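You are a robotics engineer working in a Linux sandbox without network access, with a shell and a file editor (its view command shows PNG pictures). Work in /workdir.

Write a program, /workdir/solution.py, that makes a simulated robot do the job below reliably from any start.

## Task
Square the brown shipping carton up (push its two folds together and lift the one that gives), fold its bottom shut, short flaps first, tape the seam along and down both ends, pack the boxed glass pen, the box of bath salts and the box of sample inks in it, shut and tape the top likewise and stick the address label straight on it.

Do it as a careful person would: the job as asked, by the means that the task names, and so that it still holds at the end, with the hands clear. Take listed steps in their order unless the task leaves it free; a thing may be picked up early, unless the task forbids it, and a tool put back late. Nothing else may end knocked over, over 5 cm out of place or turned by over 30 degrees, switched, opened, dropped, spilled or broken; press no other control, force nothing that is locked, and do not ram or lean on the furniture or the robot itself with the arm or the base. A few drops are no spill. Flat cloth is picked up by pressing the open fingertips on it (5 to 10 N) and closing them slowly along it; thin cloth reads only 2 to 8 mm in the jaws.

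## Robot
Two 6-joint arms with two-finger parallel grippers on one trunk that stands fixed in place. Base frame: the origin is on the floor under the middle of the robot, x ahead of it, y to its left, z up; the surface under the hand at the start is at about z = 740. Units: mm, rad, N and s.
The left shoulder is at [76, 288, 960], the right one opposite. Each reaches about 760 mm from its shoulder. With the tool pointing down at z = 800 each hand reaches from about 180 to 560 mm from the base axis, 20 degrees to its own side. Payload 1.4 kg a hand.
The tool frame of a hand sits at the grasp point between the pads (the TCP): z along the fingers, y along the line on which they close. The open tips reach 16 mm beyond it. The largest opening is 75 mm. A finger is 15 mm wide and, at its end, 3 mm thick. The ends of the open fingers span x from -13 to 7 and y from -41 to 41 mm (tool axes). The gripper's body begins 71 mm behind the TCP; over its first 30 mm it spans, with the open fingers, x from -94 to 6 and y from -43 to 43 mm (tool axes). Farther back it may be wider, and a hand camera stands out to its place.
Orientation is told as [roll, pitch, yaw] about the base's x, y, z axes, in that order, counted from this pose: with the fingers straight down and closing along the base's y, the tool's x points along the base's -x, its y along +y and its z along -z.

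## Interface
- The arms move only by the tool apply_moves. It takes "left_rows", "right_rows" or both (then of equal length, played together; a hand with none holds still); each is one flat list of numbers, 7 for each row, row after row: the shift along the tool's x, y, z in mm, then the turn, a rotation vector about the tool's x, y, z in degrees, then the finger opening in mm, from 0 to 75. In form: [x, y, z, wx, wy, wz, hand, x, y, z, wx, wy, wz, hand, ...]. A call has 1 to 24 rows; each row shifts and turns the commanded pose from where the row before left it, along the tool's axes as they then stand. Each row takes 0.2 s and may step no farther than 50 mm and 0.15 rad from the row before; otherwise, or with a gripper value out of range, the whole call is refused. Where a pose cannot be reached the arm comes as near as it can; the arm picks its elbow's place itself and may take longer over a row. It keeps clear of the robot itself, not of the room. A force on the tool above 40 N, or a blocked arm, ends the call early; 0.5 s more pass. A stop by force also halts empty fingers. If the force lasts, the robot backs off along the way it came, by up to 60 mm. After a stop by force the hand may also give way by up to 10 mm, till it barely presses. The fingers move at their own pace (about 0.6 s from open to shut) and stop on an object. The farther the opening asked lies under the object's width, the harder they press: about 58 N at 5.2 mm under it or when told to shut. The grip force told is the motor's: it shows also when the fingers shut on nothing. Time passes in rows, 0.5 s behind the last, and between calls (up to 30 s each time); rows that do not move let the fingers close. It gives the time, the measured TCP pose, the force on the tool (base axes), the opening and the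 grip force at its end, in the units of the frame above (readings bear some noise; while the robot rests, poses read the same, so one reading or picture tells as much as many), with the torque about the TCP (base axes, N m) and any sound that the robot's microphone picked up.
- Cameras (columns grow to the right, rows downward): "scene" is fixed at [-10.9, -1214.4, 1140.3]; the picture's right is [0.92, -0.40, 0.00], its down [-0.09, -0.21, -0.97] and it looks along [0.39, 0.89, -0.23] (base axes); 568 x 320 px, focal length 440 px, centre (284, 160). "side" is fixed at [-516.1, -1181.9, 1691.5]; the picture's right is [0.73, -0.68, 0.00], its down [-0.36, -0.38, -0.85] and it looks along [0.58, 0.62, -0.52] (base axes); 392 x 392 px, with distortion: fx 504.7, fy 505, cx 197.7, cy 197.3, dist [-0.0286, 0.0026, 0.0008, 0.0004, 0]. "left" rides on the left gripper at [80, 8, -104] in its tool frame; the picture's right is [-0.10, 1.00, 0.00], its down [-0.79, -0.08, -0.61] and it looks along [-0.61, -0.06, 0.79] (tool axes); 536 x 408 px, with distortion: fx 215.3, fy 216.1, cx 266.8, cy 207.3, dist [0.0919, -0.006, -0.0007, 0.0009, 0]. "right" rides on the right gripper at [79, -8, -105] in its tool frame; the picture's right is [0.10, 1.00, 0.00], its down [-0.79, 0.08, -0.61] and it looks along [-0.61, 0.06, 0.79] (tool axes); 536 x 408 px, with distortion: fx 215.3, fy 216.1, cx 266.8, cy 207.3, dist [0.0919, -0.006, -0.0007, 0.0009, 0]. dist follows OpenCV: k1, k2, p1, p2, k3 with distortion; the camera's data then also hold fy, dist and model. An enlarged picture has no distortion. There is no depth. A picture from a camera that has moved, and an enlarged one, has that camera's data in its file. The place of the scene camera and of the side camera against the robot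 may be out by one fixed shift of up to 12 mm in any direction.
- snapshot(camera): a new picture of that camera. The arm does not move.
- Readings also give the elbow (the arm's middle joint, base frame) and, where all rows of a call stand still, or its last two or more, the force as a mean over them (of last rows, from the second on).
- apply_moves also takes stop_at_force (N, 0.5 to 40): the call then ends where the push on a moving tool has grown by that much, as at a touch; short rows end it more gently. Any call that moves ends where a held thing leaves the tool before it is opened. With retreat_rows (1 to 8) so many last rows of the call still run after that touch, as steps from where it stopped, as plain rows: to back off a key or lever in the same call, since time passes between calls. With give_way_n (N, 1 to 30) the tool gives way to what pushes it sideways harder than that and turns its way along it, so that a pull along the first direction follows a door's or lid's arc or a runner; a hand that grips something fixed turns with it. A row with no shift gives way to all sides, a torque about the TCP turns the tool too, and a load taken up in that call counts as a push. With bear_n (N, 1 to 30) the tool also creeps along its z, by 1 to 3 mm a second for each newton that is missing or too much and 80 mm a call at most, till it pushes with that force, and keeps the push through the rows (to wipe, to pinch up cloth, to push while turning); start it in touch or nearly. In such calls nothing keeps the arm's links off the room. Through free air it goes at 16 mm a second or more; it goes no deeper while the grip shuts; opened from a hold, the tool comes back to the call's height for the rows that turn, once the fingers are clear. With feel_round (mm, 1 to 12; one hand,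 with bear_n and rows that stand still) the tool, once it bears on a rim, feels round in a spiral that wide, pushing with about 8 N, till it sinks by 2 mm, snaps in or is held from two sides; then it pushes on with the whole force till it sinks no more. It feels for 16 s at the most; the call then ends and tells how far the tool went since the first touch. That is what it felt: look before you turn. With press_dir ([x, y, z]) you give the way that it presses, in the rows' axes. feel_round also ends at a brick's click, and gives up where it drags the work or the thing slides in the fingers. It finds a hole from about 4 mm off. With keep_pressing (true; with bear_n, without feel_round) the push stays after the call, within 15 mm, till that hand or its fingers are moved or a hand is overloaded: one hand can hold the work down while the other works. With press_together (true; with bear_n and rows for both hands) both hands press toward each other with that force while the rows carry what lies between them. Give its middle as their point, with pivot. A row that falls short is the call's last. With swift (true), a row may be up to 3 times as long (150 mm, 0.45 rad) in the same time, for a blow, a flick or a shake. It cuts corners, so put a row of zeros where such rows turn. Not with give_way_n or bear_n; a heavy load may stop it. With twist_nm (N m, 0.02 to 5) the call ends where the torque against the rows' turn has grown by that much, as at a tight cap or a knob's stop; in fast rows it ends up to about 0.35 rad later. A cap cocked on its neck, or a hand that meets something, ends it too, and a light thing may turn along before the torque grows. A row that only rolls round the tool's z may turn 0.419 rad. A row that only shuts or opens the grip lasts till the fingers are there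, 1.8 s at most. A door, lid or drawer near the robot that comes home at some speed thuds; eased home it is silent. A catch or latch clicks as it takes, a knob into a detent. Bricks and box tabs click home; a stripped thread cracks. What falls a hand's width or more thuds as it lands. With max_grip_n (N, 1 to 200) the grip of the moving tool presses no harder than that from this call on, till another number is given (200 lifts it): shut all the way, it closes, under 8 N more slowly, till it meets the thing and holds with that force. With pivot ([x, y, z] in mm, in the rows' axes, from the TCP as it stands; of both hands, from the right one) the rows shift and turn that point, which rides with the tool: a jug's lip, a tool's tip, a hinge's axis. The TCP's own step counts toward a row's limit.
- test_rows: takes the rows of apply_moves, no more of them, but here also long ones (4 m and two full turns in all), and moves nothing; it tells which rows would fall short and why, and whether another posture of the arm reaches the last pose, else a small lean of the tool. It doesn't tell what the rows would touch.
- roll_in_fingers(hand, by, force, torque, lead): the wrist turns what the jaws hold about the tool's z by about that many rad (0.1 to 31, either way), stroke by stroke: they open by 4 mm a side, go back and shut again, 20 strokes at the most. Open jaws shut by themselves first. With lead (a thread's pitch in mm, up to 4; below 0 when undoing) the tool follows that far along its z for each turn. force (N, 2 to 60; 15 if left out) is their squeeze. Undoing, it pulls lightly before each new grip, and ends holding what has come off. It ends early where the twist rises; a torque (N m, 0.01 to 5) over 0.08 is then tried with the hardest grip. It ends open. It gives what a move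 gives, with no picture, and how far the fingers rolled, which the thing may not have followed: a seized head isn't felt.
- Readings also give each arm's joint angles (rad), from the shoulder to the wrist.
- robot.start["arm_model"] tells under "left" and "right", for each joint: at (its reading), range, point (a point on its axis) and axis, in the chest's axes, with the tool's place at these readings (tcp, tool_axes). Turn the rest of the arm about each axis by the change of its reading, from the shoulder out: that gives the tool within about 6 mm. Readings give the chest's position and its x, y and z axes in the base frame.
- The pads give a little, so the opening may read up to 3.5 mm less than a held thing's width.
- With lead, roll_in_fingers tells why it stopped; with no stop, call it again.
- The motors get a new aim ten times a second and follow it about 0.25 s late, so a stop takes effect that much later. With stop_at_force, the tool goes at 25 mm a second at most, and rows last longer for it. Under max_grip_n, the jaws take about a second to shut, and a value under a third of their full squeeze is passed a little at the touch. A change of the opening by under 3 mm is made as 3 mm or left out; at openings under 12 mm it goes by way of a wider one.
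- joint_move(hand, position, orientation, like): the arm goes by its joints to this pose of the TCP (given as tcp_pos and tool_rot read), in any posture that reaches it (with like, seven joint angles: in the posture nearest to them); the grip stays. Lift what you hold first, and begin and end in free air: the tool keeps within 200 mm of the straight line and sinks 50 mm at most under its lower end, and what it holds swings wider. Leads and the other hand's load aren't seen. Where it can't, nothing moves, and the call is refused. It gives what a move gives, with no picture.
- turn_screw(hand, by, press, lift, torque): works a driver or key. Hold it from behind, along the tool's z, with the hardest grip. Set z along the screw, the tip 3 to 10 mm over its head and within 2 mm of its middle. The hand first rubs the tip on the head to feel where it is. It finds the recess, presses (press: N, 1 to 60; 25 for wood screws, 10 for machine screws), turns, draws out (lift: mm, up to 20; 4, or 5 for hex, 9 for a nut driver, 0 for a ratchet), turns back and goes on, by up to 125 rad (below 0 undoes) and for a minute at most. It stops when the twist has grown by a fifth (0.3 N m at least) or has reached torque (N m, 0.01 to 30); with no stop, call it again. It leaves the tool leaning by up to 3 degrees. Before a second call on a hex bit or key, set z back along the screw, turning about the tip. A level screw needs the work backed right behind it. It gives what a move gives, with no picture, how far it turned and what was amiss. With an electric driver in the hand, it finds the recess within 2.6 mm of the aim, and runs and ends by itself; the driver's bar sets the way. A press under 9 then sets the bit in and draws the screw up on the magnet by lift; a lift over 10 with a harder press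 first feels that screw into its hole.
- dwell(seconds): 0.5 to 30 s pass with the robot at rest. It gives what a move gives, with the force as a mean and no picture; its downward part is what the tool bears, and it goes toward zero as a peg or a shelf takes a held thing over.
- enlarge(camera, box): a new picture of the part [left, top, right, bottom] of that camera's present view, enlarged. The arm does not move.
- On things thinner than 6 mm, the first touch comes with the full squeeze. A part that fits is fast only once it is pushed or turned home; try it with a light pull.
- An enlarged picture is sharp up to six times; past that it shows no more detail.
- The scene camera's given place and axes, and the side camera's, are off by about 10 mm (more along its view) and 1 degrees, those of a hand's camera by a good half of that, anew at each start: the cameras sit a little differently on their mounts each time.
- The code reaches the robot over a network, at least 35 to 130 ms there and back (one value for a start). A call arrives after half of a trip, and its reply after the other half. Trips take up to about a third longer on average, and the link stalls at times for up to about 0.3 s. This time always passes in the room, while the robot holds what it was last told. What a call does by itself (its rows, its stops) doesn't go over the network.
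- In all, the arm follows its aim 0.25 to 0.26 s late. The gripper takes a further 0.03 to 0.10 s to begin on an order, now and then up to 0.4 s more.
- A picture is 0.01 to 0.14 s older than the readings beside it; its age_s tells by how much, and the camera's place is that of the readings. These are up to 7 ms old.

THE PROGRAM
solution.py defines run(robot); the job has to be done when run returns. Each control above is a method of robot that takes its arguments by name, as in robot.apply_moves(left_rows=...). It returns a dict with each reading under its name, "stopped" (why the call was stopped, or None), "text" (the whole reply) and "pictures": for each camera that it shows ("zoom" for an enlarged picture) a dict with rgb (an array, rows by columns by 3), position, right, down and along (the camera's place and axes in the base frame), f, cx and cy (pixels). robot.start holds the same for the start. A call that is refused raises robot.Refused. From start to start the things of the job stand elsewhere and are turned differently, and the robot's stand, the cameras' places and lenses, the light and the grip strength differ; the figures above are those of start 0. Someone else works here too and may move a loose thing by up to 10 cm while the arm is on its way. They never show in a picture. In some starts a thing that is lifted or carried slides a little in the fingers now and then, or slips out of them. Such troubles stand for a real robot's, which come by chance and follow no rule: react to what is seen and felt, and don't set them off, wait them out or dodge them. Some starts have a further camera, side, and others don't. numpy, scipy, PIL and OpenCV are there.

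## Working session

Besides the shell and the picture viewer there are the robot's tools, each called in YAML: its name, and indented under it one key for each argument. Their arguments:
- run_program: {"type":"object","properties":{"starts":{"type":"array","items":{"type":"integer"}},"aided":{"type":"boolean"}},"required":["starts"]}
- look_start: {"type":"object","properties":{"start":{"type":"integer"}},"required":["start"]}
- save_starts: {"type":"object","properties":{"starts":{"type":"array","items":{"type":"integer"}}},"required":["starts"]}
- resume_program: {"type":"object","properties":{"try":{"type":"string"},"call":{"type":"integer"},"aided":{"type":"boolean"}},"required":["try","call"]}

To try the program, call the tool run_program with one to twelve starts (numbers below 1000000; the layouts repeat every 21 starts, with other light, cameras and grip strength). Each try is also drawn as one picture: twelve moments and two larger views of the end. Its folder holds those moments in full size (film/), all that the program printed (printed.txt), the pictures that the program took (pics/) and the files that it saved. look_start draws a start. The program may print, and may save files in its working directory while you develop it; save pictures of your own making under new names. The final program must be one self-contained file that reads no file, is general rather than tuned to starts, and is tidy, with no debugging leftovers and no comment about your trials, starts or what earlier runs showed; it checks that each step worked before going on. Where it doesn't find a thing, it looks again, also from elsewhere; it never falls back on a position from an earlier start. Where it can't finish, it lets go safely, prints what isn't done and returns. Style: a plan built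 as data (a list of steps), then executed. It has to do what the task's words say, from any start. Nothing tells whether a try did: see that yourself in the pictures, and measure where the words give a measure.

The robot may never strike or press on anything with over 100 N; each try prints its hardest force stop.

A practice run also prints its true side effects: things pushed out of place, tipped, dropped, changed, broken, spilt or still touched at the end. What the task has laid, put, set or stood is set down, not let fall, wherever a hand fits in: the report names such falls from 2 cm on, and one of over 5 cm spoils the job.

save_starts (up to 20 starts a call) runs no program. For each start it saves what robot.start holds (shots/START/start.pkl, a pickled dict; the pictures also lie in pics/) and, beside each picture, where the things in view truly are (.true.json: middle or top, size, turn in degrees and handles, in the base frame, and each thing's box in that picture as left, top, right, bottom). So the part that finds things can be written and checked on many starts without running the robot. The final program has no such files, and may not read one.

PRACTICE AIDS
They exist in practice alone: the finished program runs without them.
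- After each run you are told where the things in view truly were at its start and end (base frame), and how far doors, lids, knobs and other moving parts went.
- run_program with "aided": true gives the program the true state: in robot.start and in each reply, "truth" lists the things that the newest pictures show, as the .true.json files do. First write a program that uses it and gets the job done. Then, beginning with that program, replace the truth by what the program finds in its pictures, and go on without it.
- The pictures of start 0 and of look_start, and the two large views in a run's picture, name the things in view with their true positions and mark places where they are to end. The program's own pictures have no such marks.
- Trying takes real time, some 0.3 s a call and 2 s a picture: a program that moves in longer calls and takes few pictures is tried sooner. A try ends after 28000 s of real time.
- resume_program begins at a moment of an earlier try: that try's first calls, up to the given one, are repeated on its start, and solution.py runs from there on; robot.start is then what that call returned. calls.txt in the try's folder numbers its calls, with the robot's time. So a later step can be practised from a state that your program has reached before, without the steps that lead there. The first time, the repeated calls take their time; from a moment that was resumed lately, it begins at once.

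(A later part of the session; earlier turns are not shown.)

```bash
cd /workdir && cat src/rig.py
```

```text
# ----------------------------------------------------------------------------------------------------------------------
# Moving and looking
# ----------------------------------------------------------------------------------------------------------------------

TRUNK = [Box(pose(), [-200, -420, 740], [164, 420, 885]), Box(pose(), [-120, -55, 800], [0, 55, 1800])]
PARKED = {"left": np.array([0.12, -0.3, 1.95, 1.15, 1.57, 0]), "right": np.array([-0.4, -0.2, 1.9, 1.2, 1.57, 0])}
JOINT_WEIGHTS = np.array([1.0, 1, 0.8, 0.5, 0.4, 0.25])
FADING = 0.025                                                    # the turn of a joint, in rad, after which its correction is stale
Way = namedtuple("Way", "poses qs picks cost")


def joint_line(a, b, step=0.04):
    return np.linspace(a, b, 2 + int(np.abs(b - a).max() / step))[1:]


def between(ours, theirs):
    """For rows of two sets of balls, how near they come to each other."""
    (a, a_radii), (b, b_radii) = ours, theirs
    squares = (a ** 2).sum(-1)[:, :, None] + (b ** 2).sum(-1)[:, None] - 2 * a @ b.transpose(0, 2, 1)
    return (np.sqrt(np.maximum(squares, 0)) - a_radii[:, None] - b_radii).min(axis=(1, 2))


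class Rig:
    """Both arms, their cameras and the things that they must keep clear of."""

    def __init__(self, robot):
        self.robot = robot
        self.left, self.right = self.arms = [Arm(name, robot.start) for name in HANDS]
        self.obstacles, self.heard = {}, ""
        self.squeeze = 0.0                                        # mm by which plans may cut into their safety margins
        self.wariness = 0.0                                       # mm that the robot's guard has wanted between the arms beyond them
        self.random = np.random.default_rng(0)

    def other(self, arm):
        return self.right if arm is self.left else self.left

    def besides(self, *names):
        """The boxes of all obstacles but these."""
        return [box for name, boxes in self.obstacles.items() if name not in names for box in boxes]

    @contextmanager
    def without(self, *names, **instead):
        """For planning, lets these obstacles be gone for a while, and others be there instead."""
        obstacles, self.obstacles = self.obstacles, {name: boxes for name, boxes in self.obstacles.items() if name not in names} | instead
        try:
            yield
        finally:
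            self.obstacles = obstacles

    def call(self, name, **arguments):
        try:
            reply = getattr(self.robot, name)(**arguments)
        except self.robot.Refused as refusal:
            raise Trouble(f"the robot refused {name}: {refusal}") from refusal
        self.heard += " ".join(re.findall(r"heard:.*", reply["text"]))
        if "left_tcp_pos" in reply:
            for arm in self.arms:
                arm.read(reply)
        return reply

    def look(self, arm, at=None, span=None):
        """A picture of the hand's camera, or one enlarged to so many mm around a point."""
        if at is None:
            picture = Picture(self.call("snapshot", camera=arm.name)["pictures"][arm.name])
        else:
            seen = apply(inv(arm.tool @ arm.camera), at)
            (u, v), half = arm.lens.project(seen)[0], np.clip(arm.lens.focal[0] * span / 2 / seen[2], 34, 200)
            u, v = np.clip(u, 1.3 * half, arm.lens.width - 1.3 * half), np.clip(v, half, arm.lens.height - half)
            box = [int(k) for k in (u - 1.3 * half, v - half, u + 1.3 * half, v + half)]
            picture = Picture(self.call("enlarge", camera=arm.name, box=box)["pictures"]["zoom"])
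        return self.placed(arm, picture)

    def watch(self, arm, points, distances, elevations=(35, 80), bearings=(-180, 180)):
        """A picture of these points, from a free posture that shows them well.

        Distances, elevations and bearings are the ranges in which the camera may be, from the points' middle."""
        middle, other = np.mean(points, axis=0), self.other(arm)
        far, up, about, roll, above = self.random.uniform(*np.transpose([distances, elevations, bearings, (-180, 180), (5, 28)]), (3000, 5)).T
        eyes = middle + far[:, None] * (spun(Z, np.radians(about)) @ spun(Y, -np.radians(up)))[..., 0]
        tools = arm.aimed(eyes, middle, roll, above)
        qs, slack = arm.chain.inverse(tools)
        qs, cameras = qs[slack > 0.05], tools[slack > 0.05] @ arm.camera
        seen = (points - cameras[:, None, :3, 3]) @ cameras[:, :3, :3]
        lens = arm.lens
        lens.hidden = arm.own_mask(lens)
        shown = lens.clear(lens.project(seen.reshape(-1, 3))).reshape(seen.shape[:2]) & (seen[..., 2] > 15)
        centres, radii = other.balls(other.goal)
        balls = (centres - cameras[:, None, :3, 3]) @ cameras[:, :3, :3]
        shown &= ((balls ** 2).sum(axis=2)[:, None] - np.maximum(unit(seen) @ balls.swapaxes(1, 2), 0) ** 2 > radii ** 2).all(axis=2)
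        costs = np.linalg.norm((qs - arm.goal) * JOINT_WEIGHTS, axis=1) - 10 * shown.mean(axis=1) + far[slack > 0.05] / 300
        qs = qs[np.argsort(costs)[:150]]
        for q in qs[self.clearance(arm, qs) > 25][:3] if len(qs) else ():
            try:
                self.travel(arm, q)
                return self.look(arm)
            except Trouble:
                continue
        return self.look(arm)

    def placed(self, arm, picture):
        picture.arm, picture.bent, picture.tool = arm, arm.bent, arm.tool
        picture.frame, other = picture.tool @ arm.camera, self.other(arm)
        ours, theirs = (np.column_stack([centres[0], radii]) for centres, radii in (arm.balls(arm.q), other.balls(other.q)))
        picture.cover(arm.own_mask(picture), np.vstack([ours[:9], theirs]))
        grey = picture.find_grey()
        picture.grey = arm.grey = arm.grey if grey is None else grey
        return picture

    def play(self, paths, pushes=None, **options):
        """Moves arms through rows of joint angles, together. Tells whether they went all the way."""
        count, pushes = max(len(path) for path in paths.values()), pushes or {}
        rows, states = {arm: [] for arm in paths}, {arm: [(arm.sent, arm.goal, arm.push)] for arm in paths}
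        for k in range(count):
            aims = {}
            for arm, path in paths.items():
                q = path[min(k, len(path) - 1)]
                arm.way = np.where(np.abs(q - arm.goal) > 1e-3, np.sign(q - arm.goal), arm.way)
                arm.lead = arm.lead * np.exp(-np.abs(q - arm.goal) / FADING)
                if arm in pushes:
                    arm.push = pushes[arm][min(k, len(pushes[arm]) - 1)]
                arm.goal, aims[arm] = q, arm.aim(q)
            parts = 1 + int(max(max(np.divide(gap(arm.sent, aims[arm]), (49, 8.4))) for arm in paths))
            for arm in paths:
                start = arm.sent
                for part in range(parts):
                    aim = blend(start, aims[arm], (part + 1) / parts)
                    step, arm.sent = inv(arm.sent) @ aim, aim
                    rows[arm].append([*step[:3, 3], *np.degrees(logm(step[:3, :3])), arm.grip])
                    states[arm].append((arm.sent, arm.goal, arm.push))
        for done in range(0, len(next(iter(rows.values()))), 24):
            batch = {arm.name + "_rows": np.ravel(rows[arm][done:done + 24]).tolist() for arm in paths}
            reply = self.call("apply_moves", **batch, **options)
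            cut_short = reply["stopped"] or "out of reach" in reply["text"]
            if cut_short:
                self.take_stock(reply, {arm: states[arm][done:] for arm in paths})
            if any(arm.has_lost_load() for arm in paths):
                raise Trouble("a hand has lost what it held")
            if cut_short:
                return False
        return True

    def take_stock(self, reply, states):
        """Works out what the arms are commanded to after a call that has ended early. The states are those between its rows."""
        shortfalls = re.findall(r"(left|right) hand out of reach\D*(\d+).*?short by ([\d.]+) mm and ([\d.]+) rad", reply["text"])
        self.wariness += 6 * ("other arm" in reply["text"])
        for arm in states:
            arm.resume()
            arm.adrift = True
            for hand, row, distance, angle in () if reply["stopped"] else sorted(shortfalls, key=lambda fall: fall[0] == arm.name)[-1:]:
                (before, _, _), (after, _, _) = states[arm][int(row) - 1:int(row) + 1]
                missing = np.dot([float(distance), np.degrees(float(angle))], [1, 5]) / (np.dot(gap(before, after), [1, 5]) + 1e-6)
                arm.sent = blend(after, before, min(missing, 1) * (hand == arm.name))

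    def align(self, arm):
        """In free air, commands the arm's pose outright, so that the steps of further rows start from a known one."""
        angles = Rotation.from_matrix(arm.sent[:3, :3] @ DOWN.T).as_euler("xyz")
        with suppress(Trouble):
            self.call("joint_move", hand=arm.name, position=arm.sent[:3, 3].tolist(), orientation=angles.tolist(), like=np.insert(arm.angles, 2, 0).tolist())
            arm.adrift = False

    def settle(self, *arms, within=2.0, at=TIP, rounds=3):
        """Corrects the aims until the tools have come to where they are wanted. Tells whether nothing is in their way."""
        def miss(arm):
            return max(np.linalg.norm(arm.lag(at)), gap(arm.tool, arm.target)[1] / 0.7)

        for _ in range(rounds):
            before = {arm: (miss(arm), arm.lead) for arm in arms if miss(arm) > within}
            if not before:
                break
            for arm in before:
                error = arm.goal - arm.q
                error[np.abs(error) < 1e-3] = 0
                arm.lead = np.clip(arm.lead + 0.9 * error, -0.35, 0.35)
                arm.way = np.where(error != 0, np.sign(error), arm.way)
            self.play({arm: [arm.goal] for arm in before})
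            if any(miss(arm) > max(5, 0.7 * was) for arm, (was, _) in before.items()):
                for arm, (_, lead) in before.items():
                    arm.lead = lead
                return False
        return True

    def fingers(self, openings, **options):
        """Opens or shuts fingers, and waits till they are at rest."""
        for arm, opening in openings.items():
            arm.grip = float(opening)
        for _ in range(3):
            before = {arm: arm.width for arm in openings}
            self.play({arm: [arm.goal] * 3 for arm in openings}, **options)
            if all(min(abs(arm.width - arm.grip), 4 * abs(arm.width - before[arm])) < 3 for arm in openings):
                break

    def straight(self, goals, thrusts=None, step=25.0, degrees=6.0, rows=1, at=TIP, **options):
        """Moves tools together along straight lines, each to a pose or through a list of poses.

        Thrusts are the forces with which the point "at" of a tool shall push when it gets to these poses."""
        point = {arm: pose(at[arm] if isinstance(at, dict) else at) for arm in goals}
        keys = {arm: np.array([arm.target, *np.reshape(poses, (-1, 4, 4))]) @ point[arm] for arm, poses in goals.items()}
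        count = len(next(iter(keys.values()))) - 1
        marks = [k + (part + 1) / parts for k in range(count)
                 for parts in [max(rows, *(len(line(poses[k:k + 2], step, degrees)) for poses in keys.values()))]
                 for part in range(parts)]
        paths, pushes = {}, {}
        for arm, poses in keys.items():
            legs = [int(np.ceil(mark)) - 1 for mark in marks]
            paths[arm] = arm.follow([blend(poses[k], poses[k + 1], mark - k) for k, mark in zip(legs, marks)] @ inv(point[arm]))
            if paths[arm] is None:
                raise Trouble(f"the {arm.name} arm cannot follow its way")
            forces = np.vstack([arm.thrust, np.broadcast_to((thrusts or {}).get(arm, np.zeros(3)), (count, 3))])
            pushes[arm] = [arm.bend_for(q, forces[k] + (mark - k) * (forces[k + 1] - forces[k]), point[arm][:3, 3])
                           for q, k, mark in zip(paths[arm], legs, marks)]
            arm.thrust = forces[-1]
        if not self.play(paths, pushes, **options):
            raise Trouble("a move has been stopped short")

    def clearance(self, arm, qs, ignore=(), grip=None, other=None, touched=(), thrust=None):
        """For rows of joint angles, how near the arm and its load come to anything.

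        The other arm counts where it stands, or at the given angles; ignore names obstacles, "table" or "arm".
        The touched boxes count as well, but not for the fingertips, which push with the given thrust."""
        centres, radii = arm.balls(qs, grip)
        room = np.full(len(centres), 200.0)
        if "table" not in ignore:
            room = np.minimum(room, (centres[..., 2] - radii - TABLE).min(axis=1))
        for box in TRUNK:
            room = np.minimum(room, (box.distance(centres[:, 4:]) - radii[4:]).min(axis=1))
        if room.min() < 30:
            hand, sizes = arm.commanded_balls(qs, grip)
            room = np.minimum(room, (TRUNK[0].distance(hand[:, len(arm.link_of):]) - sizes[len(arm.link_of):]).min(axis=1) - 3)
        shoulder = np.linalg.norm(centres[:, 15:, None] - centres[:, None, :4], axis=-1) - radii[15:, None] - radii[:4]
        room = np.minimum(room, shoulder.min(axis=(1, 2)) - 10)
        for box in self.besides(*ignore):
            room = np.minimum(room, (box.distance(centres) - radii).min(axis=1))
        for box in touched:
            apart = box.distance(centres[:, :-8]) - radii[:-8]
            room = np.minimum(room, (apart + np.where(radii[:-8] < 8.5, 8, 0)).min(axis=1))
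        if "arm" not in ignore:
            partner = self.other(arm)
            room = np.minimum(room, between((centres, radii), partner.balls(partner.goal if other is None else other)) - 8)
            theirs = partner.commanded_balls((partner.goal if other is None else other) + partner.push)
            for aims in [qs] if thrust is None else [qs, qs + arm.bend_for(qs, thrust)]:
                room = np.minimum(room, between(arm.commanded_balls(aims, grip), theirs) - self.wariness)
        return room

    def plan(self, arm, layers, costs=0.0, links=None, touched=None, others=None, room=5.0, **scene):
        """Finds the best row of poses, one out of each layer, or None.

        Links tell which choice may follow which (True: only the same one); else any that differs little may. For each
        layer, touched gives boxes that only the fingertips may come near, and others the other arm's angles."""
        layers = np.asarray(layers)
        qs, slack = (a.reshape(layers.shape[:2] + a.shape[1:]) for a in arm.chain.inverse(layers))
        price = np.where(slack > 0, costs + 60 * np.maximum(0.3 - slack, 0) ** 2, np.inf)
        alive, totals, parents = [], None, []
        for k in range(len(layers)):
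            here = np.flatnonzero(np.isfinite(price[k]))
            if k and len(here):
                allowed = here[:, None] == alive[-1] if links is True else np.ones((len(here), len(totals)), bool)
                to, of = np.nonzero(allowed if np.ndim(links) < 2 else links[np.ix_(here, alive[-1])])
                steps, ways = np.abs(qs[k, here[to]] - qs[k - 1, alive[-1][of]]), np.full(allowed.shape, np.inf)
                ways[to, of] = np.where(steps.max(axis=1) < 0.9, totals[of] + 6 * (steps ** 2).sum(axis=1), np.inf)
                here, ways = (a[np.isfinite(ways).any(axis=1)] for a in (here, ways))
            if not len(here):
                return None
            free = self.clearance(arm, qs[k, here], other=None if others is None else others[k],
                                  touched=touched[k] if touched else (), **scene)
            good = free >= room - self.squeeze
            if not good.any():
                return None
            totals = price[k, here[good]] + 0.01 * np.maximum(25 - free[good], 0) ** 2
            if k:
                totals += ways[good].min(axis=1)
                parents.append(ways[good].argmin(axis=1))
            alive.append(here[good])
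        picks = [np.argmin(totals)]
        for parent in parents[::-1]:
            picks.insert(0, parent[picks[0]])
        picks = [options[pick] for options, pick in zip(alive, picks)]
        rows = np.arange(len(layers))
        return Way(layers[rows, picks], qs[rows, picks], picks, totals.min())

    def choose(self, arm, ways, costs=0.0, **options):
        """The best of several rows of poses, or None."""
        return self.plan(arm, np.swapaxes(ways, 0, 1), np.divide(costs, len(ways[0])), True, **options)

    def plan_both(self, wishes):
        """Ways for both arms that keep clear of each other, or None. The wishes are the arguments of plan."""
        best = None
        for leader, follower in (self.arms, self.arms[::-1]):
            one = self.plan(leader, **{**wishes[leader], "ignore": (*wishes[leader].get("ignore", ()), "arm")})
            if one is None:
                return None
            with leader.supposing(grip=wishes[leader]["grip"]):
                two = self.plan(follower, **wishes[follower], others=one.qs)
            if two is not None and (best is None or one.cost + two.cost < sum(way.cost for way in best.values())):
                best = {leader: one, follower: two}
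        return best

    def route(self, arm, goal, ignore=(), margin=22.0):
        """A way through free air from where the arm stands to these joint angles, or None."""
        start = arm.goal
        ends = np.array([start, goal])
        near_ends = np.minimum(self.clearance(arm, ends, ignore) - 2, margin)
        weight = JOINT_WEIGHTS

        def free(a, b):
            qs = joint_line(a, b)
            away = np.abs((qs[:, None] - ends) * weight).sum(axis=2)
            return (self.clearance(arm, qs, ignore) >= np.minimum(margin, (near_ends + 40 * away).min(axis=1))).all()

        def grow(tree, towards, reach):
            nodes, parents = tree
            k = np.argmin((((np.array(nodes) - towards) * weight) ** 2).sum(axis=1))
            distance = np.linalg.norm((towards - nodes[k]) * weight)
            new = nodes[k] + (towards - nodes[k]) * min(1, reach / max(distance, 1e-9))
            if not free(nodes[k], new):
                return None
            nodes.append(new)
            parents.append(k)
            return new

        def branch(tree):
            k, nodes = len(tree[0]) - 1, []
            while k >= 0:
                nodes.append(tree[0][k])
                k = tree[1][k]
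            return nodes

        way = [start, goal] if free(start, goal) else None
        trees = [([start], [-1]), ([goal], [-1])]
        for n in range(1500):
            if way:
                break
            towards = start + (goal - start) * self.random.random() + self.random.normal(0, 0.25 + n / 1200, 6) / np.sqrt(weight)
            new = grow(trees[n % 2], np.clip(towards, arm.chain.low, arm.chain.high), self.random.uniform(0.08, 0.5))
            if new is not None and grow(trees[1 - n % 2], new, 9) is not None:
                way = branch(trees[0])[::-1] + branch(trees[1])[1:]
        if not way:
            return None
        if len(way) > 2:
            way = [start] + [q for a, b in zip(way, way[1:]) for q in joint_line(a, b, 0.2)]
            for _ in range(40):
                i, j = np.sort(self.random.integers(0, len(way), 2))
                if j > i + 1 and free(way[i], way[j]):
                    way = way[:i + 1] + list(joint_line(way[i], way[j], 0.2)) + way[j + 1:]
        return np.array([q for a, b in zip(way, way[1:]) for q in joint_line(a, b, 0.02)])

    def travel(self, arm, goal, ignore=(), pace=1.0):
        """Takes the arm through free air to a pose or to joint angles."""
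        if np.ndim(goal) == 2:
            (goal,), (slack,) = arm.chain.inverse(goal)
            if slack < -0.03:
                raise Trouble(f"a pose is out of the {arm.name} arm's reach")
        for _ in range(3):
            way = self.route(arm, goal, ignore)
            if way is None:
                break
            tools = arm.chain.motions(np.vstack([arm.goal, way]))[:, 5] @ arm.chain.tool
            lengths = [max(np.divide(gap(a, b), (38, 6.8))) for a, b in zip(tools, tools[1:])]
            lengths = np.maximum(lengths, np.abs(np.diff(np.vstack([arm.goal, way]), axis=0)).max(axis=1) / 0.16) / pace
            marks = np.r_[0, np.cumsum(lengths)]
            stops = np.linspace(0, marks[-1], 2 + int(marks[-1]))[1:]
            rows = np.column_stack([np.interp(stops, marks, column) for column in np.vstack([arm.goal, way]).T])
            arm.relax()
            if self.play({arm: rows}):
                if arm.adrift:
                    self.align(arm)
                return
            self.withdraw(arm)
        raise Trouble(f"the {arm.name} arm finds no free way")

    def park(self, arm):
        """Takes an arm out of the way."""
        if np.abs(arm.goal - PARKED[arm.name]).max() > 0.1:
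            self.travel(arm, PARKED[arm.name])

    def gather(self, goals):
        """Takes the arms to their joint angles, first the one that the other leaves more room for."""
        def room(arm):
            return between(arm.balls(joint_line(arm.goal, goals[arm])), self.other(arm).balls(self.other(arm).goal)).min()
        order = sorted(goals, key=room, reverse=True)
        if len(order) > 1 and room(order[0]) < 35:
            self.park(order[1])
        for arm in order:
            self.travel(arm, goals[arm])

    def withdraw(self, arm):
        """Ends all pushing, and backs the hand off from what it may touch."""
        arm.goal = arm.q
        arm.relax()
        self.play({arm: [arm.goal] * 2})
        if self.clearance(arm, arm.goal)[0] < 20:
            back = -arm.target[:3, 2]
            ways = [line([arm.target, shifted(arm.target, 45 * unit(way))], 15) for way in (back, back + Z, Z, back + 0.3 * Z + arm.side * Y)]
            ways = [qs for qs in map(arm.follow, ways) if qs is not None]
            if ways:
                self.play({arm: max(ways, key=lambda qs: self.clearance(arm, qs).sum())})
```

```bash
cd /workdir && cat src/carrying.py && cat tools/jl.py && grep -n "settle" src/*.py
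```

```text
# ----------------------------------------------------------------------------------------------------------------------
# Taking things and setting them down
# ----------------------------------------------------------------------------------------------------------------------

HOVER = 60 * Z


def load_of(thing, grasp):
    return dict(held=moved(inv(grasp), thing.balls()), weight=thing.weight, middle=inv(grasp)[:3, 3])


class Carrying:
    """Takes things and sets them down."""

    def __init__(self, rig, sight):
        self.rig, self.sight, self.loads, self.lost = rig, sight, {}, []

    def rate(self, arm, thing, frames, grasps, spare=16):
        """For each frame of the thing and each grasp, how awkward it is to take it there or to set it down."""
        tools = np.reshape(frames, (-1, 1, 4, 4)) @ np.reshape(grasps, (-1, 4, 4))
        costs = np.zeros(tools.shape[:2])
        for above in (0 * Z, HOVER):
            qs, slack = arm.chain.inverse(pose(above) @ tools)
            free = np.full(len(qs), -1.0)
            if (slack > 0).any():
                free[slack > 0] = self.rig.clearance(arm, qs[slack > 0], (thing.name, "table", "arm"), min(thing.width + spare, 75), touched=[TABLE_TOP])
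            costs += np.where(free > 2, 60 * np.maximum(0.3 - slack, 0) ** 2 + 0.01 * np.maximum(25 - free, 0) ** 2, np.inf).reshape(costs.shape)
        return costs

    def room_at(self, thing, frames):
        """For frames of a thing, how far it would be from all others; below 0 where it would not lie safely on the table."""
        balls, frames = thing.balls(), np.array(frames)
        centres = balls[:, :3] @ frames[:, :3, :3].transpose(0, 2, 1) + frames[:, None, :3, 3]
        room = np.min([(box.distance(centres) - balls[:, 3]).min(axis=1) for box in self.rig.besides(thing.name) + TRUNK], axis=0)
        return np.where(self.sight.on_table(frames[:, :3, 3], 40) & (self.sight.on_table(centres, 5).mean(axis=1) > 0.75), room, -50)

    def plan_move(self, arm, thing, grasps, grasp_costs, spots, spot_costs):
        """The best grasp with which to take the thing to one of these spots, and that spot; or None."""
        here = self.rate(arm, thing, thing.frame, grasps)[0] + grasp_costs
        usable = np.argsort(here)[:min(np.isfinite(here).sum(), 16)]
        room, spots = self.room_at(thing, spots), np.array(spots)
        spot_costs = np.where(room > 10, spot_costs + 0.005 * np.maximum(45 - room, 0) ** 2, np.inf)
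        free = np.argsort(spot_costs)[:min(np.isfinite(spot_costs).sum(), 600)]
        if not len(usable) or not len(free):
            return None
        costs = self.rate(arm, thing, spots[free], np.array(grasps)[usable]) + here[usable] + spot_costs[free, None]
        spot, grasp = np.unravel_index(costs.argmin(), costs.shape)
        return (grasps[usable[grasp]], spots[free[spot]]) if np.isfinite(costs.min()) else None

    def hover(self, arm, thing, grasp):
        """Takes the open hand over the thing, and follows it till two looks agree on where it lies."""
        rig = self.rig
        for _ in range(5):
            spare = first((spare if np.isfinite(self.rate(arm, thing, thing.frame, grasp, spare)) else None for spare in (34, 24, 16)),
                          f"the {thing.name} no longer lies as the grasp needs it")
            rig.fingers({arm: min(thing.width + spare, 75)})
            rig.travel(arm, pose(HOVER) @ thing.frame @ grasp)
            rig.settle(arm)
            if self.sight.relook(arm, thing):
                return
        raise Trouble(f"the {thing.name} does not stay where it is seen")

    def take(self, arm, thing, grasp):
        rig = self.rig
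        rig.park(rig.other(arm))
        self.hover(arm, thing, grasp)
        at, opening = thing.frame @ grasp, arm.grip
        thing.home = thing.frame if thing.home is None else thing.home
        rig.straight({arm: [shifted(at, 0.7 * HOVER), shifted(at, 12 * Z)]}, step=15)
        if rig.settle(arm):
            rig.straight({arm: at}, rows=2)
            rig.settle(arm, within=1.5)
            rig.fingers({arm: 0}, max_grip_n=thing.squeeze)
        if arm.grip or abs(arm.width + 1 - thing.width) > 5:
            rig.fingers({arm: opening}, max_grip_n=200)
            rig.straight({arm: shifted(at, HOVER)})
            self.sight.relook(arm, thing)
            raise Trouble(f"the hand has missed the {thing.name}")
        self.hold(arm, thing, inv(thing.frame) @ arm.tool)
        thing.seen_grasp = None
        thing.seen_grasp = self.sight.grasp_of(arm, thing)
        rig.straight({arm: shifted(at, HOVER)}, step=12)

    def hold(self, arm, thing, grasp):
        self.loads[arm], thing.grasp = thing, grasp
        self.rig.obstacles.pop(thing.name, None)
        vars(arm).update(load_of(thing, grasp))

    def regard(self, arm):
        """Looks whether the load has slid in the fingers, and tells so."""
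        thing = self.loads[arm]
        seen = None if thing.seen_grasp is None else self.sight.grasp_of(arm, thing)
        if seen is None or np.less(gap(seen, thing.seen_grasp), (2.5, 1.5)).all():
            return False
        self.hold(arm, thing, thing.grasp @ inv(thing.seen_grasp) @ seen)
        thing.seen_grasp = seen
        return True

    def let_go(self, arm, spare):
        arm.unload()
        arm.relax()
        self.rig.fingers({arm: min(self.loads.pop(arm).width + spare, 75)}, max_grip_n=200)

    def set_down(self, arm, frame):
        rig, thing = self.rig, self.loads[arm]
        rig.travel(arm, pose(HOVER) @ frame @ thing.grasp)
        self.regard(arm)
        at = frame @ thing.grasp
        rig.straight({arm: [shifted(at, 0.8 * HOVER), shifted(at, 8 * Z)]}, step=15)
        rig.settle(arm)
        rig.straight({arm: at}, {arm: -(thing.weight + 1) * Z}, rows=4, at=arm.middle)
        self.let_go(arm, 20)
        self.sight.place(thing, frame)
        rig.straight({arm: shifted(at, HOVER)}, step=15)
        self.sight.relook(arm, thing)

    def move(self, arm, thing, *choices):
        """Takes a thing to one of many spots, and tells whether it can. The choices are the arguments of plan_move."""
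        plan = self.plan_move(arm, thing, *choices)
        if plan:
            self.take(arm, thing, plan[0])
            self.set_down(arm, plan[1])
        return bool(plan)

    def plan_drag(self, arm, thing, grasps, grasp_costs):
        """The way of the fingertips that drag a box by its top to where the hand can take it, or None."""
        shifts = np.mgrid[-150:61:30, -120:121:30, 0:1].reshape(3, -1).T
        frames = np.array([shifted(thing.frame, shift) for shift in shifts])
        costs = (self.rate(arm, thing, frames, grasps, 34) + grasp_costs).min(axis=1) + np.linalg.norm(shifts, axis=1) / 20
        for k in np.argsort(costs)[:np.isfinite(costs).sum()]:
            stages = [thing.frame, *line([thing.frame, frames[k]])]
            room, tops = self.room_at(thing, stages), [apply(stage, thing.size / 2 * Z) for stage in stages]
            points = np.array([tops[0] + 25 * Z, *tops, tops[-1] + 25 * Z])
            way = room.min() >= min(room[0], 3) and self.rig.plan(arm, **fingertip_layers(points, np.tile(Z, (len(points), 1)), 40),
                                                                  grip=0, ignore=(thing.name, "arm"), room=3)
            if way:
                return way
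        return None

    def drag(self, arm, thing, grasps, grasp_costs):
        rig = self.rig
        rig.park(rig.other(arm))
        self.sight.inspect(arm, thing)
        way = first([self.plan_drag(arm, thing, grasps, grasp_costs)], f"the hand cannot get at the {thing.name}")
        shift = way.poses[-1, :3, 3] - way.poses[0, :3, 3]
        rig.fingers({arm: 0})
        rig.travel(arm, way.qs[0])
        rig.settle(arm)
        rig.straight({arm: way.poses[[1, 1]]}, {arm: [0 * Z, -4 * Z]}, rows=3)
        rig.straight({arm: way.poses[2:-1]}, {arm: 2 * unit(shift + 1e-6) - 4 * Z}, step=8)
        self.sight.place(thing, shifted(thing.frame, shift))
        rig.straight({arm: way.poses[-2:]}, rows=3)
        self.sight.inspect(arm, thing)

    def recover(self):
        """Backs the hands off. Sets down what they hold where they took it, and finds what has slipped out of them."""
        rig = self.rig
        rig.call("dwell", seconds=1)
        for arm, thing in list(self.loads.items()):
            if arm.has_lost_load():
                self.let_go(arm, 75)
                self.lost.append(thing)
                thing.frame = thing.lying(*arm.tool[:2, 3], 0)
        for arm in rig.arms:
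            rig.withdraw(arm)
        for arm, thing in list(self.loads.items()):
            self.set_down(arm, thing.frame)
        while self.lost:
            self.sight.search(self.lost[0])
            self.lost.pop(0)
import pickle,sys,numpy as np
np.set_printoptions(precision=2,suppress=True,linewidth=200)
def joints(run):
    out=[]
    with open(f'/workdir/runs/{run}/joints.pkl','rb') as h:
        while True:
            try: out.append(pickle.load(h))
            except EOFError: return out
if __name__=='__main__':
    last=None
    for n,name,where,goal,q,way,lead,push,w,rows,ang,sent in joints(sys.argv[1]):
        if name==sys.argv[2]:
            if int(sys.argv[3])<=n<=int(sys.argv[4]): print(n,where[:8],'goal',np.degrees(goal).round(1),'d',np.degrees(goal-last).round(1),'way',way.astype(int),'res',np.degrees(goal-q),'lead',np.degrees(lead).round(1))
            last=goal
src/carrying.py:58:            rig.settle(arm)
src/carrying.py:70:        if rig.settle(arm):
src/carrying.py:72:            rig.settle(arm, within=1.5)
src/carrying.py:110:        rig.settle(arm)
src/carrying.py:148:        rig.settle(arm)
src/handling.py:53:Phase = namedtuple("Phase", "holds settle wait", defaults=[False, 0])
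src/handling.py:101:    return [Phase([at_folds(corner, 0, (-18, 0, 40), (15, 0, 48)), at_folds(corner, 0, (-7, 0, 0.5), (10, 0, 0))], settle=True),
src/handling.py:111:    return [Phase([astride(corner, right_off=(12, 0, 34)), astride(corner, right_off=(11, 0, 6))], settle=True),
src/handling.py:144:        self.rig.settle(*ways, within=1.2)
src/handling.py:205:            if phase.settle:
src/handling.py:206:                rig.settle(rig.right, within=0.6)
src/label.py:57:        if not rig.settle(left, within=1.2):
src/label.py:76:        rig.settle(left, within=1.2)
src/packing.py:28:        A leaning box is set on its near edge, and settles when it is let go."""
src/packing.py:52:        rig.settle(arm)
src/packing.py:55:        if not rig.settle(arm):
src/rig.py:161:    def settle(self, *arms, within=2.0, at=TIP, rounds=3):
src/taping.py:90:        rig.settle(right, at=apply(inv(grasp), ROLLER))
```

```bash
cd /workdir && cat dev/aid.py && cat tools/lib.py && sed -n 1,200p src/kin.py
```

```text
# ---- development: logging, checkpoints, truth as a safety net ----
RESUME=None; STOP_AFTER=None; AID=True; JOB=None; PEEK=False
TK={'pen':'pen','bath salts':'bath_salts','inks':'sample_inks','tape gun':'red_tape_gun','label':'address_label'}
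def carton_of(t):
    if 'c' in t: return flat(*t['c']['centre'][:2],t['c']['yaw'])
    w=t.get('c_back_wall') or t['c_right_wall']; yaw=heading(-np.array(w['axis']))-90
    T=flat(*w['pivot'][:2],yaw); return T@pose([-265 if 'c_back_wall' in t else -115,0,0])
def aided(): return bool(TAP.truth) and not globals().get('DRY') and hasattr(JOB,'G')
def tframe(th,like=None):
    t=TAP.truth.get(TK[th.name])
    if t is None: return None
    f=JOB.G@pose(t['centre'],rot(Z,t['yaw']+90*(th.name=='label')))
    if like is not None and th.name!='tape gun' and f[:3,0]@like[:3,0]<0: f=nudged(f,[0,0,180])
    return f
def brief(c): return f"{c.site.round(1).tolist()} up{c.frame[2,2]:.2f} c{c.corner:.1f} "+' '.join(str([int(round(c.flaps[w,e])) for w in WALLS]).replace(' ','') for e in (-1,1))
def _note(self,tag,*more):
    if globals().get('DRY'): return
    rig=JOB.rig; t=TAP.truth.get('address_label')
    log('  .',tag,*[np.round(np.array(m,float),1).tolist() for m in more],*[f"{a.name[0]}{apply(a.tool,TIP)-apply(a.target,TIP)}" for a in rig.arms],'|',brief(truth_carton(G=JOB.G)) if aided() else '',
        *([t['centre'],t['yaw'],t['tilt'],t['foot_top_z']] if t and isinstance(self,Labelling) else []))
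    if PEEK and tag in ('arrived','label taken','laid','pinned','dabbed','lowered'):
        for a in rig.arms: rig.look(a)
for _c in (Handling,Taping,Packing,Labelling,Job): _c.note=_note
def record(kind,**d):
    os.makedirs('cases',exist_ok=True); dump(dict(kind=kind,G=getattr(JOB,'G',None),truth=TAP.truth,others={k:v for k,v in JOB.rig.obstacles.items()},table=JOB.sight.table,**d),f'cases/{TAP.n:04d}_{kind}.pkl')
def wrap_method(cls,name):
    def deco(f):
        real=getattr(cls,name); setattr(cls,name,lambda self,*a,**k: f(real,self,*a,**k))
    return deco
@wrap_method(Sight,'measure')
def _(real,self,guesses,flaps=()):
    n=len(LOOKS); t0=time.process_time()
    try: c=real(self,guesses,flaps)
    except Trouble: c=None
    t=truth_carton(G=JOB.G) if aided() else None
    record('carton',looks=LOOKS[n:],guesses=guesses,flaps=flaps,found=c,true=t)
    log('  seen',c and brief(c),f'cpu{time.process_time()-t0:.0f}')
    if t is not None:
        ok=c is not None and c.up==t.up and np.abs(c.site-t.site).max()<8 and abs(c.corner-t.corner)<4 and max(abs(c.flaps[k]-t.flaps[k]) for k in t.flaps)<8
        log('  true',brief(t),'' if ok else 'BAD')
        if c is None and AID and t.misfit<3: log('  AID'); c=t.at(t.site) if abs(t.frame[2,2]-t.up)<.02 else t
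    if c is None: raise Trouble('the carton is not found')
    return c
def _against_truth(self,thing,what):
    f=tframe(thing,thing.frame) if aided() else None
    if f is None: return log('  '+what,thing.name,thing.frame[:2,3],round(heading(thing.frame[:,0])))
    d=inv(f)@thing.frame; bad=np.linalg.norm(d[:2,3])>9 or abs(heading(d[:,0]))>6
    log('  '+what,thing.name,thing.frame[:2,3],round(heading(thing.frame[:,0])),'err',d[:3,3],round(heading(d[:,0]),1),'tilt',TAP.truth[TK[thing.name]]['tilt'],'BAD'*int(bad))
@wrap_method(Sight,'search')
def _(real,self,thing,pictures=()):
    n=len(LOOKS); before=thing.frame
    try: real(self,thing,pictures)
    except Trouble:
        log('  search FAILED',thing.name)
        if not (aided() and AID): raise
        f=tframe(thing); self.place(thing,thing.lying(*f[:2,3],heading(f[:,0])))
    record('search',looks=[p.n for p in pictures]+LOOKS[n:],name=thing.name,before=before,found=thing.frame); _against_truth(self,thing,'search')
@wrap_method(Sight,'relook')
def _(real,self,arm,thing):
    n=len(LOOKS); before=thing.frame; r=real(self,arm,thing)
    record('relook',looks=LOOKS[n:n+1],name=thing.name,before=before,found=thing.frame); _against_truth(self,thing,f'relook {int(r)}'); return r
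@wrap_method(Sight,'grasp_of')
def _(real,self,arm,thing):
    n=len(LOOKS); g=real(self,arm,thing); old=thing.grasp if thing.seen_grasp is None else thing.seen_grasp; record('grasp',looks=LOOKS[n:],name=thing.name,before=old,found=g)
    t=TAP.truth.get(TK[thing.name]) if aided() else None; d=None if g is None else inv(g)@old
    log('  grasp0' if thing.seen_grasp is None else '  grasp',thing.name,*(['unseen'] if g is None else [d[:3,3],np.degrees(logm(d[:3,:3]))]),'w',arm.width,*(['true-old',apply(JOB.G,t['centre'])-(arm.tool@inv(thing.grasp))[:3,3],t['tilt']] if t else []))
    return g
@wrap_method(Sight,'taped')
def _(real,self,carton):
    n=len(LOOKS); r=real(self,carton); record('taped',looks=LOOKS[n:],carton=carton,found=r); log('  taped',r); return r
@wrap_method(Sight,'inside')
def _(real,self,arm,thing,carton):
    n=len(LOOKS); r=real(self,arm,thing,carton); record('inside',looks=LOOKS[n:],carton=carton,name=thing.name,before=thing.frame,found=r)
    f=tframe(thing) if aided() else None
    if f is None: log('  inside',thing.name,r); return r
    d=inv(floor_of(truth_carton(G=JOB.G)))@f; log('  inside',thing.name,r,d[:3,3],round(wrap(heading(d[:,0]),180)),TAP.truth[TK[thing.name]]['tilt'])
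    return r
@wrap_method(Job,'survey')
def _(real,self):
    self.G=self.calibration.carton@inv(carton_of(TAP.truth)) if TAP.truth else np.eye(4)
    log('  calib',self.calibration.place,*[a.errors[:11] for a in self.rig.arms]); real(self)
    log('  table',self.sight.table[:2,3],round(heading(self.sight.table[:,0]),1),'board',self.rig.obstacles['room'][0].frame[:2,3])
@wrap_method(Job,'choose_sites')
def _(real,self):
    real(self); log('  sites',{k:v.tolist() for k,v in self.sites.items()},self.slants,{k:v.tolist() for k,v in self.stands.items()},self.landings[TOP])
@wrap_method(Job,'labelled')
def _(real,self):
    r=real(self)
    if self.label_laid: log('  labelled',r,TAP.truth.get('address_label'))
    return r
_print0=print
def print(*a,**k):
    e=sys.exc_info()[1]
    if 'file' not in k and 'TAP' in globals(): log('PRINT',*a,*(['@','>'.join(f.name for f in traceback.extract_tb(e.__traceback__)[1:])] if e else []))
    if 'file' not in k and e is not None and not isinstance(e,Trouble) and sys._getframe(1).f_code.co_name=='work': raise e
    _print0(*a,**k)
_work0=work
BEGUN=[None]; PATIENCE=520
@wrap_method(Rig,'call')
def _(real,self,*a,**k):
    r=real(self,*a,**k); BEGUN[0]=BEGUN[0] or TAP.time
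    if TAP.time-BEGUN[0]>PATIENCE: log('IMPATIENT'); raise StopIteration
    return r
def work(job,step):
    k=(PLAN+TIDYING).index(step); log('STEP',k,step.name); BEGUN[:]=[TAP.time or None]; t0=time.process_time(); ok=_work0(job,step)
    log('  end',ok,f'cpu{time.process_time()-t0:.0f}'); job.next=k+1
    if k>=2: job.calibration.views=[]
    if ok and k>=2 and not globals().get('DRY'): checkpoint(job,f's{k+1}')
    if (not ok and STOP_ON_FAIL) or k==STOP_AFTER: raise StopIteration
    return ok
STOP_ON_FAIL=True
_run0=run; _Job0=Job.__init__
def run(robot):
    global JOB
    job=begin(robot,RESUME)
    for steps in (PLAN,TIDYING): steps[:]=[s._replace(do=getattr(Job,s.do.__name__),done=getattr(Job,s.done.__name__)) for s in steps]
    def init(self,robot):
        global JOB
        JOB=self
        if job: self.slants={}; self.stands={}; self.landings={}; self.attempt=0; vars(self).update(vars(job)); vars(self.carrying).setdefault('lost',[])
        else: _Job0(self,robot)
    Job.__init__=init
    if job:
        _w=globals()['work']; globals()['work']=lambda j,s: (PLAN+TIDYING).index(s)<job.next or _w(j,s)
    try: _run0(TAP)
    except StopIteration: print('stopped after step',JOB.next-1)
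    except Exception: print(traceback.format_exc()[-900:])
import pickle,sys,glob,json,os
for _f in open('/workdir/src/ORDER').read().split(): exec(compile(open('/workdir/src/'+_f).read(),_f,'exec'))
exec(open('/workdir/dev/harness.py').read())
class FakeRobot:
    class Refused(Exception): pass
    def __init__(s,n): s.start=pickle.load(open(f'/workdir/shots/{n}/start.pkl','rb'))
def truth_of(n):
    return {SHORT(t['name']):t for f in glob.glob(f'/workdir/shots/{n}/pics/*.true.json') for t in json.load(open(f))['things']}
def carton_of(t):
    if 'c' in t: return flat(*t['c']['centre'][:2],t['c']['yaw'])
    w=t.get('c_back_wall') or t['c_right_wall']; yaw=heading(-np.array(w['axis']))-90
    T=flat(*w['pivot'][:2],yaw); return T@pose([-265 if 'c_back_wall' in t else -115,0,0])
_J=Job; exec(open('/workdir/exp/common.py').read()); Job=_J
import re
from collections import namedtuple
from contextlib import contextmanager, suppress
from functools import cached_property, partial
from itertools import product

import cv2
import numpy as np
from scipy.ndimage import gaussian_filter1d, map_coordinates
from scipy.spatial.transform import Rotation

# ----------------------------------------------------------------------------------------------------------------------
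# Geometry
# ----------------------------------------------------------------------------------------------------------------------

TABLE = 740.0
DOWN = np.diag([-1.0, 1.0, -1.0])
X, Y, Z = np.eye(3)
SIGNS = np.mgrid[-1:2:2, -1:2:2, -1:2:2].reshape(3, -1).T
BOX_EDGES = np.array([[corner, corner | bit] for bit in (4, 2, 1) for corner in range(8) if not corner & bit])


class Trouble(Exception):
    """A step cannot be done, or did not work."""


def first(results, what):
    """The first of these results that is not None."""
    for result in results:
        if result is not None:
            return result
    raise Trouble(what)


def unit(v):
    v = np.asarray(v, float)
    return v / np.linalg.norm(v, axis=-1, keepdims=True)


def skew(w):
    return np.array([[0, -w[2], w[1]], [w[2], 0, -w[0]], [-w[1], w[0], 0]])


def expm(w):
    angle = np.sqrt(w @ w)
    if angle < 1e-12:
        return np.eye(3)
    k = skew(w / angle)
    return np.eye(3) + np.sin(angle) * k + (1 - np.cos(angle)) * (k @ k)


def logm(r):
    w = np.array([r[2, 1] - r[1, 2], r[0, 2] - r[2, 0], r[1, 0] - r[0, 1]]) / 2
    sine, cosine = np.sqrt(w @ w), (r[0, 0] + r[1, 1] + r[2, 2] - 1) / 2
    if cosine < -0.99:
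        return Rotation.from_matrix(r).as_rotvec()
    return w * (np.arctan2(sine, cosine) / sine if sine > 1e-9 else 1.0)


def rot(axis, degrees):
    return expm(unit(axis) * np.radians(degrees))


def spun(axis, angles):
    """Rotations about one axis by many angles in rad."""
    k, angles = skew(axis), np.asarray(angles)[..., None, None]
    return np.eye(3) + np.sin(angles) * k + (1 - np.cos(angles)) * (k @ k)


def angle_about(axis, a, b):
    """The angle in rad that turns a toward b about an axis."""
    return np.arctan2(np.cross(a, b) @ axis, (a * b).sum(axis=-1) - (a @ axis) * (b @ axis))


def pose(p=(0, 0, 0), r=np.eye(3)):
    t = np.eye(4)
    t[:3, :3], t[:3, 3] = r, p
    return t


def poses_of(places, turns):
    """Many poses at once."""
    t = np.zeros(np.broadcast_shapes(np.shape(places)[:-1], np.shape(turns)[:-2]) + (4, 4))
    t[..., :3, :3], t[..., :3, 3], t[..., 3, 3] = turns, places, 1
    return t


def inv(t):
    return pose(-t[:3, :3].T @ t[:3, 3], t[:3, :3].T)


def apply(t, points):
    return np.asarray(points, float) @ t[:3, :3].T + t[:3, 3]


def axes(z, x):
    """The rotation whose z axis is z and whose x axis is as near to x as it can be."""
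    z = unit(z)
    x = unit(np.asarray(x, float) - z * np.dot(x, z))
    return np.column_stack([x, np.cross(z, x), z])


def twist(v):
    """The pose for three shifts in mm and a rotation vector in degrees."""
    return pose(v[:3], expm(np.radians(v[3:6])))


def turn(point, axis, degrees):
    """The motion about an axis through a point."""
    r = rot(axis, degrees)
    return pose(np.asarray(point, float) - r @ point, r)


def shifted(t, by):
    return pose(t[:3, 3] + by, t[:3, :3])


def flat(x, y, yaw, z=TABLE):
    return pose([x, y, z], rot(Z, yaw))


def nudged(frame, x):
    """A frame shifted along its x and y, and turned about its z by so many degrees."""
    return frame @ flat(*x[:3], 0)


def heading(v):
    return np.degrees(np.arctan2(v[1], v[0]))


def wrap(degrees, period=360):
    return (degrees + period / 2) % period - period / 2


def blend(a, b, s):
    return pose(a[:3, 3] + s * (b[:3, 3] - a[:3, 3]), a[:3, :3] @ expm(s * logm(a[:3, :3].T @ b[:3, :3])))


def gap(a, b):
    """Distance in mm and angle in degrees between two poses."""
    return np.linalg.norm(a[:3, 3] - b[:3, 3]), np.degrees(np.linalg.norm(logm(a[:3, :3].T @ b[:3, :3])))


def line(poses, step=25.0, degrees=6.0):
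    """Poses in small steps along the straight lines through the given ones, without the first."""
    result = []
    for a, b in zip(poses, poses[1:]):
        distance, angle = gap(a, b)
        n = int(max(1, np.ceil(distance / step), np.ceil(angle / degrees)))
        result += [blend(a, b, (k + 1) / n) for k in range(n)]
    return result


class Box:
    """A box about the origin of a frame."""

    def __init__(self, frame, low, high):
        low, high = np.array(low, float), np.array(high, float)
        self.frame, self.half = frame @ pose((low + high) / 2), (high - low) / 2

    def distance(self, points):
        d = np.abs((points - self.frame[:3, 3]) @ self.frame[:3, :3]) - self.half
        return np.sqrt((np.maximum(d, 0) ** 2).sum(axis=-1)) + np.minimum(d.max(axis=-1), 0)

    def corners(self):
        return apply(self.frame, SIGNS * self.half)

    def skeleton(self):
        """Points along its edges."""
        return np.linspace(*self.corners()[BOX_EDGES.T], 7).reshape(-1, 3)

    def entry(self, eye, rays):
        """After how many of their lengths rays from an eye enter the box; infinity where they miss it."""
        start, ways = (eye - self.frame[:3, 3]) @ self.frame[:3, :3], rays @ self.frame[:3, :3] + 1e-9
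        a, b = (-self.half - start) / ways, (self.half - start) / ways
        near, far = np.minimum(a, b).max(axis=-1), np.maximum(a, b).min(axis=-1)
        return np.where((near < far) & (far > 0), near, np.inf)

    def balls(self, radius):
        """Balls that fill the box, as rows of x, y, z and radius."""
        radius = min(radius, max(self.half.min(), 8.0))
        spans = [np.linspace(-1, 1, int(np.ceil(h / radius))) * (h - radius) if h > radius else [0.0] for h in self.half]
        centres = np.stack(np.meshgrid(*spans), axis=-1).reshape(-1, 3)
        return np.column_stack([apply(self.frame, centres), np.full(len(centres), radius * 1.15)])


def moved(t, balls):
    return np.column_stack([apply(t, balls[:, :3]), balls[:, 3]])


class Chain:
    """The kinematics of a six-joint arm, in the base frame."""

    def __init__(self, q0, points, spins, tool, low, high):
        self.q0, self.points, self.spins, self.tool, self.low, self.high = q0, points, spins, tool, low, high
        self.k1 = np.array([skew(a) for a in spins])
        self.k2 = self.k1 @ self.k1

    def motions(self, qs):
        """For rows of joint angles, how each link has moved from the model's posture."""
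```

```bash
cd /workdir && sed -n 200,300p src/kin.py && grep -n "joints.pkl" -B12 -A10 exp/common.py dev/harness.py | head -80; ls runs/082_start1 | head -40
```

```text
        """For rows of joint angles, how each link has moved from the model's posture."""
        d = (np.atleast_2d(qs) - self.q0)[..., None, None]
        r = np.eye(3) + np.sin(d) * self.k1 + (1 - np.cos(d)) * self.k2
        t = np.zeros(r.shape[:2] + (4, 4))
        t[..., :3, :3], t[..., 3, 3] = r, 1
        t[..., :3, 3] = self.points - (r @ self.points[..., None])[..., 0]
        for j in range(1, 6):
            t[:, j] = t[:, j - 1] @ t[:, j]
        return t

    def forward(self, q):
        return self.motions(q)[0, 5] @ self.tool

    def jacobians(self, qs):
        links = self.motions(qs)
        tools = links[:, 5] @ self.tool
        x, y, z = np.moveaxis((links[..., :3, :3] @ self.spins[..., None])[..., 0], -1, 0)
        reach = tools[:, None, :3, 3] - (links[..., :3, :3] @ self.points[..., None])[..., 0] - links[..., :3, 3]
        u, v, w = np.moveaxis(reach, -1, 0)
        return tools, np.stack([y * w - z * v, z * u - x * w, x * v - y * u, x, y, z], axis=1)

    def inverse(self, goals):
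        """The joint angles for many poses, and how far they keep from their limits (below 0: out of reach)."""
        p, s = self.points, self.spins
        motion = np.reshape(goals, (-1, 4, 4)) @ inv(self.tool)
        wrist = p[5] + s[5] * np.dot(p[4] - p[5], s[5])
        place = motion[:, :3, :3] @ wrist + motion[:, :3, 3] - p[0]
        swing = angle_about(s[0], wrist - p[0], place)
        back = spun(s[0], -swing)
        place, spin = (back @ place[..., None])[..., 0] + p[0], back @ motion[:, :3, :3]
        way, hand = spin @ s[5], np.sign(np.cross(s[4], s[5]) @ s[1])
        bend = np.arcsin(np.clip(hand * way @ s[1], -1, 1)) - np.arcsin(hand * s[5] @ s[1])
        pitch = angle_about(s[1], s[5], way)
        roll = angle_about(s[5], s[4], spun(s[4], -bend) @ spun(s[1], -pitch) @ spin @ s[4])
        span = place - spun(s[1], pitch) @ (wrist - p[3]) - p[1]
        upper, lower = p[2] - p[1], p[3] - p[2]
        cosine = ((span ** 2).sum(axis=1) - upper @ upper - lower @ lower) / 2 / np.sqrt((upper @ upper) * (lower @ lower))
        crook = angle_about(s[1], upper, lower)
        elbow = np.sign(crook) * np.arccos(np.clip(cosine, -1, 1)) - crook
        lift = angle_about(s[1], upper + spun(s[1], elbow) @ lower, span)
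        qs = self.q0 + np.column_stack([swing, lift, elbow * np.sign(s[2] @ s[1]),
                                        (pitch - lift - elbow) * np.sign(s[3] @ s[1]), bend, roll])
        qs = wrap(qs, 2 * np.pi)
        return qs, np.minimum(qs - self.low, self.high - qs).min(axis=1)
dev/harness.py-110-                out.append(f'{k}:{f.max():.0f}{names or "body"}')
dev/harness.py-111-        (print if WHY[0]=='print' else log)('  no plan',arm.name,len(layers),'layers:',' '.join(out) or 'no chain')
dev/harness.py-112-    return w
dev/harness.py-113-Rig.plan=_plan_why
dev/harness.py-114-
dev/harness.py-115-_call0=Rig.call; TRACE=[]
dev/harness.py-116-def _call_traced(self,name,**k):
dev/harness.py-117-    t0=time.time(); r=_call0(self,name,**k)
dev/harness.py-118-    if 'TAP' in globals() and not globals().get('DRY'):
dev/harness.py-119-        fr=[f.name for f in traceback.extract_stack()[:-1] if f.filename.endswith('solution.py') and f.name not in('play','run','call')]
dev/harness.py-120-        with open('trace.txt','a') as h:
dev/harness.py-121-            print(TAP.n,f"{r.get('time',0):.0f}s +{time.time()-t0:.1f}",'>'.join(fr[-3:]),*[f"| {a.name[0]} {apply(a.tool,TIP).round().astype(int)} e{apply(a.tool,TIP)-apply(a.target,TIP)} {gap(a.tool,a.target)[1]:.1f}d L{np.degrees(np.abs(a.lead).max()):.1f} F{a.force.round().astype(int)} w{a.width:.0f}" for a in self.arms if a.name+'_rows' in k or k.get('camera')==a.name],r['stopped'] or '',file=h)
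dev/harness.py:122:        with open('joints.pkl','ab') as h:
dev/harness.py-123-            for a in self.arms:
dev/harness.py-124-                if a.name+'_rows' in k: pickle.dump((TAP.n,a.name,'>'.join(fr[-3:]),a.goal,a.q,a.way,a.lead,a.push,a.weight,len(k[a.name+'_rows'])//7,a.angles,a.sent),h)
dev/harness.py-125-    return r
dev/harness.py-126-Rig.call=_call_traced
dev/harness.py-127-_look0=Rig.look; LOOKS=[]
dev/harness.py-128-def _look_saved(self,arm,*a,**k):
dev/harness.py-129-    p=_look0(self,arm,*a,**k)
dev/harness.py-130-    if 'TAP' in globals() and not globals().get('DRY'):
dev/harness.py-131-        fr=[f.name for f in traceback.extract_stack()[:-1] if f.filename.endswith('solution.py') and f.name not in('run','watch','<listcomp>')]
dev/harness.py-132-        p.n=TAP.n; p.tag='>'.join(fr[-3:]); p.truth={k:v for k,v in TAP.truth.items() if v['n']==TAP.n}; os.makedirs('looks',exist_ok=True); a,p.arm=p.arm,p.arm.name; dump(p,f'looks/{TAP.n:04d}.pkl'); p.arm=a; LOOKS.append(TAP.n)
calls.txt
cases
ck_0051_s3.pkl
ck_0051_s4.pkl
ck_0121_s5.pkl
ck_0145_s6.pkl
ck_0163_s7.pkl
ck_0182_s8.pkl
ck_0200_s9.pkl
ck_0215_s10.pkl
ck_0261_s11.pkl
ck_0345_s12.pkl
ck_0445_s13.pkl
ck_0497_s14.pkl
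ck_0541_s15.pkl
ck_0597_s16.pkl
ck_0654_s17.pkl
ck_0703_s18.pkl
ck_0780_s19.pkl
ck_0942_s20.pkl
ck_0992_s21.pkl
ck_0992_s22.pkl
film
film.png
joints.pkl
log.txt
looks
pics
printed.txt
solution.py
trace.txt
```

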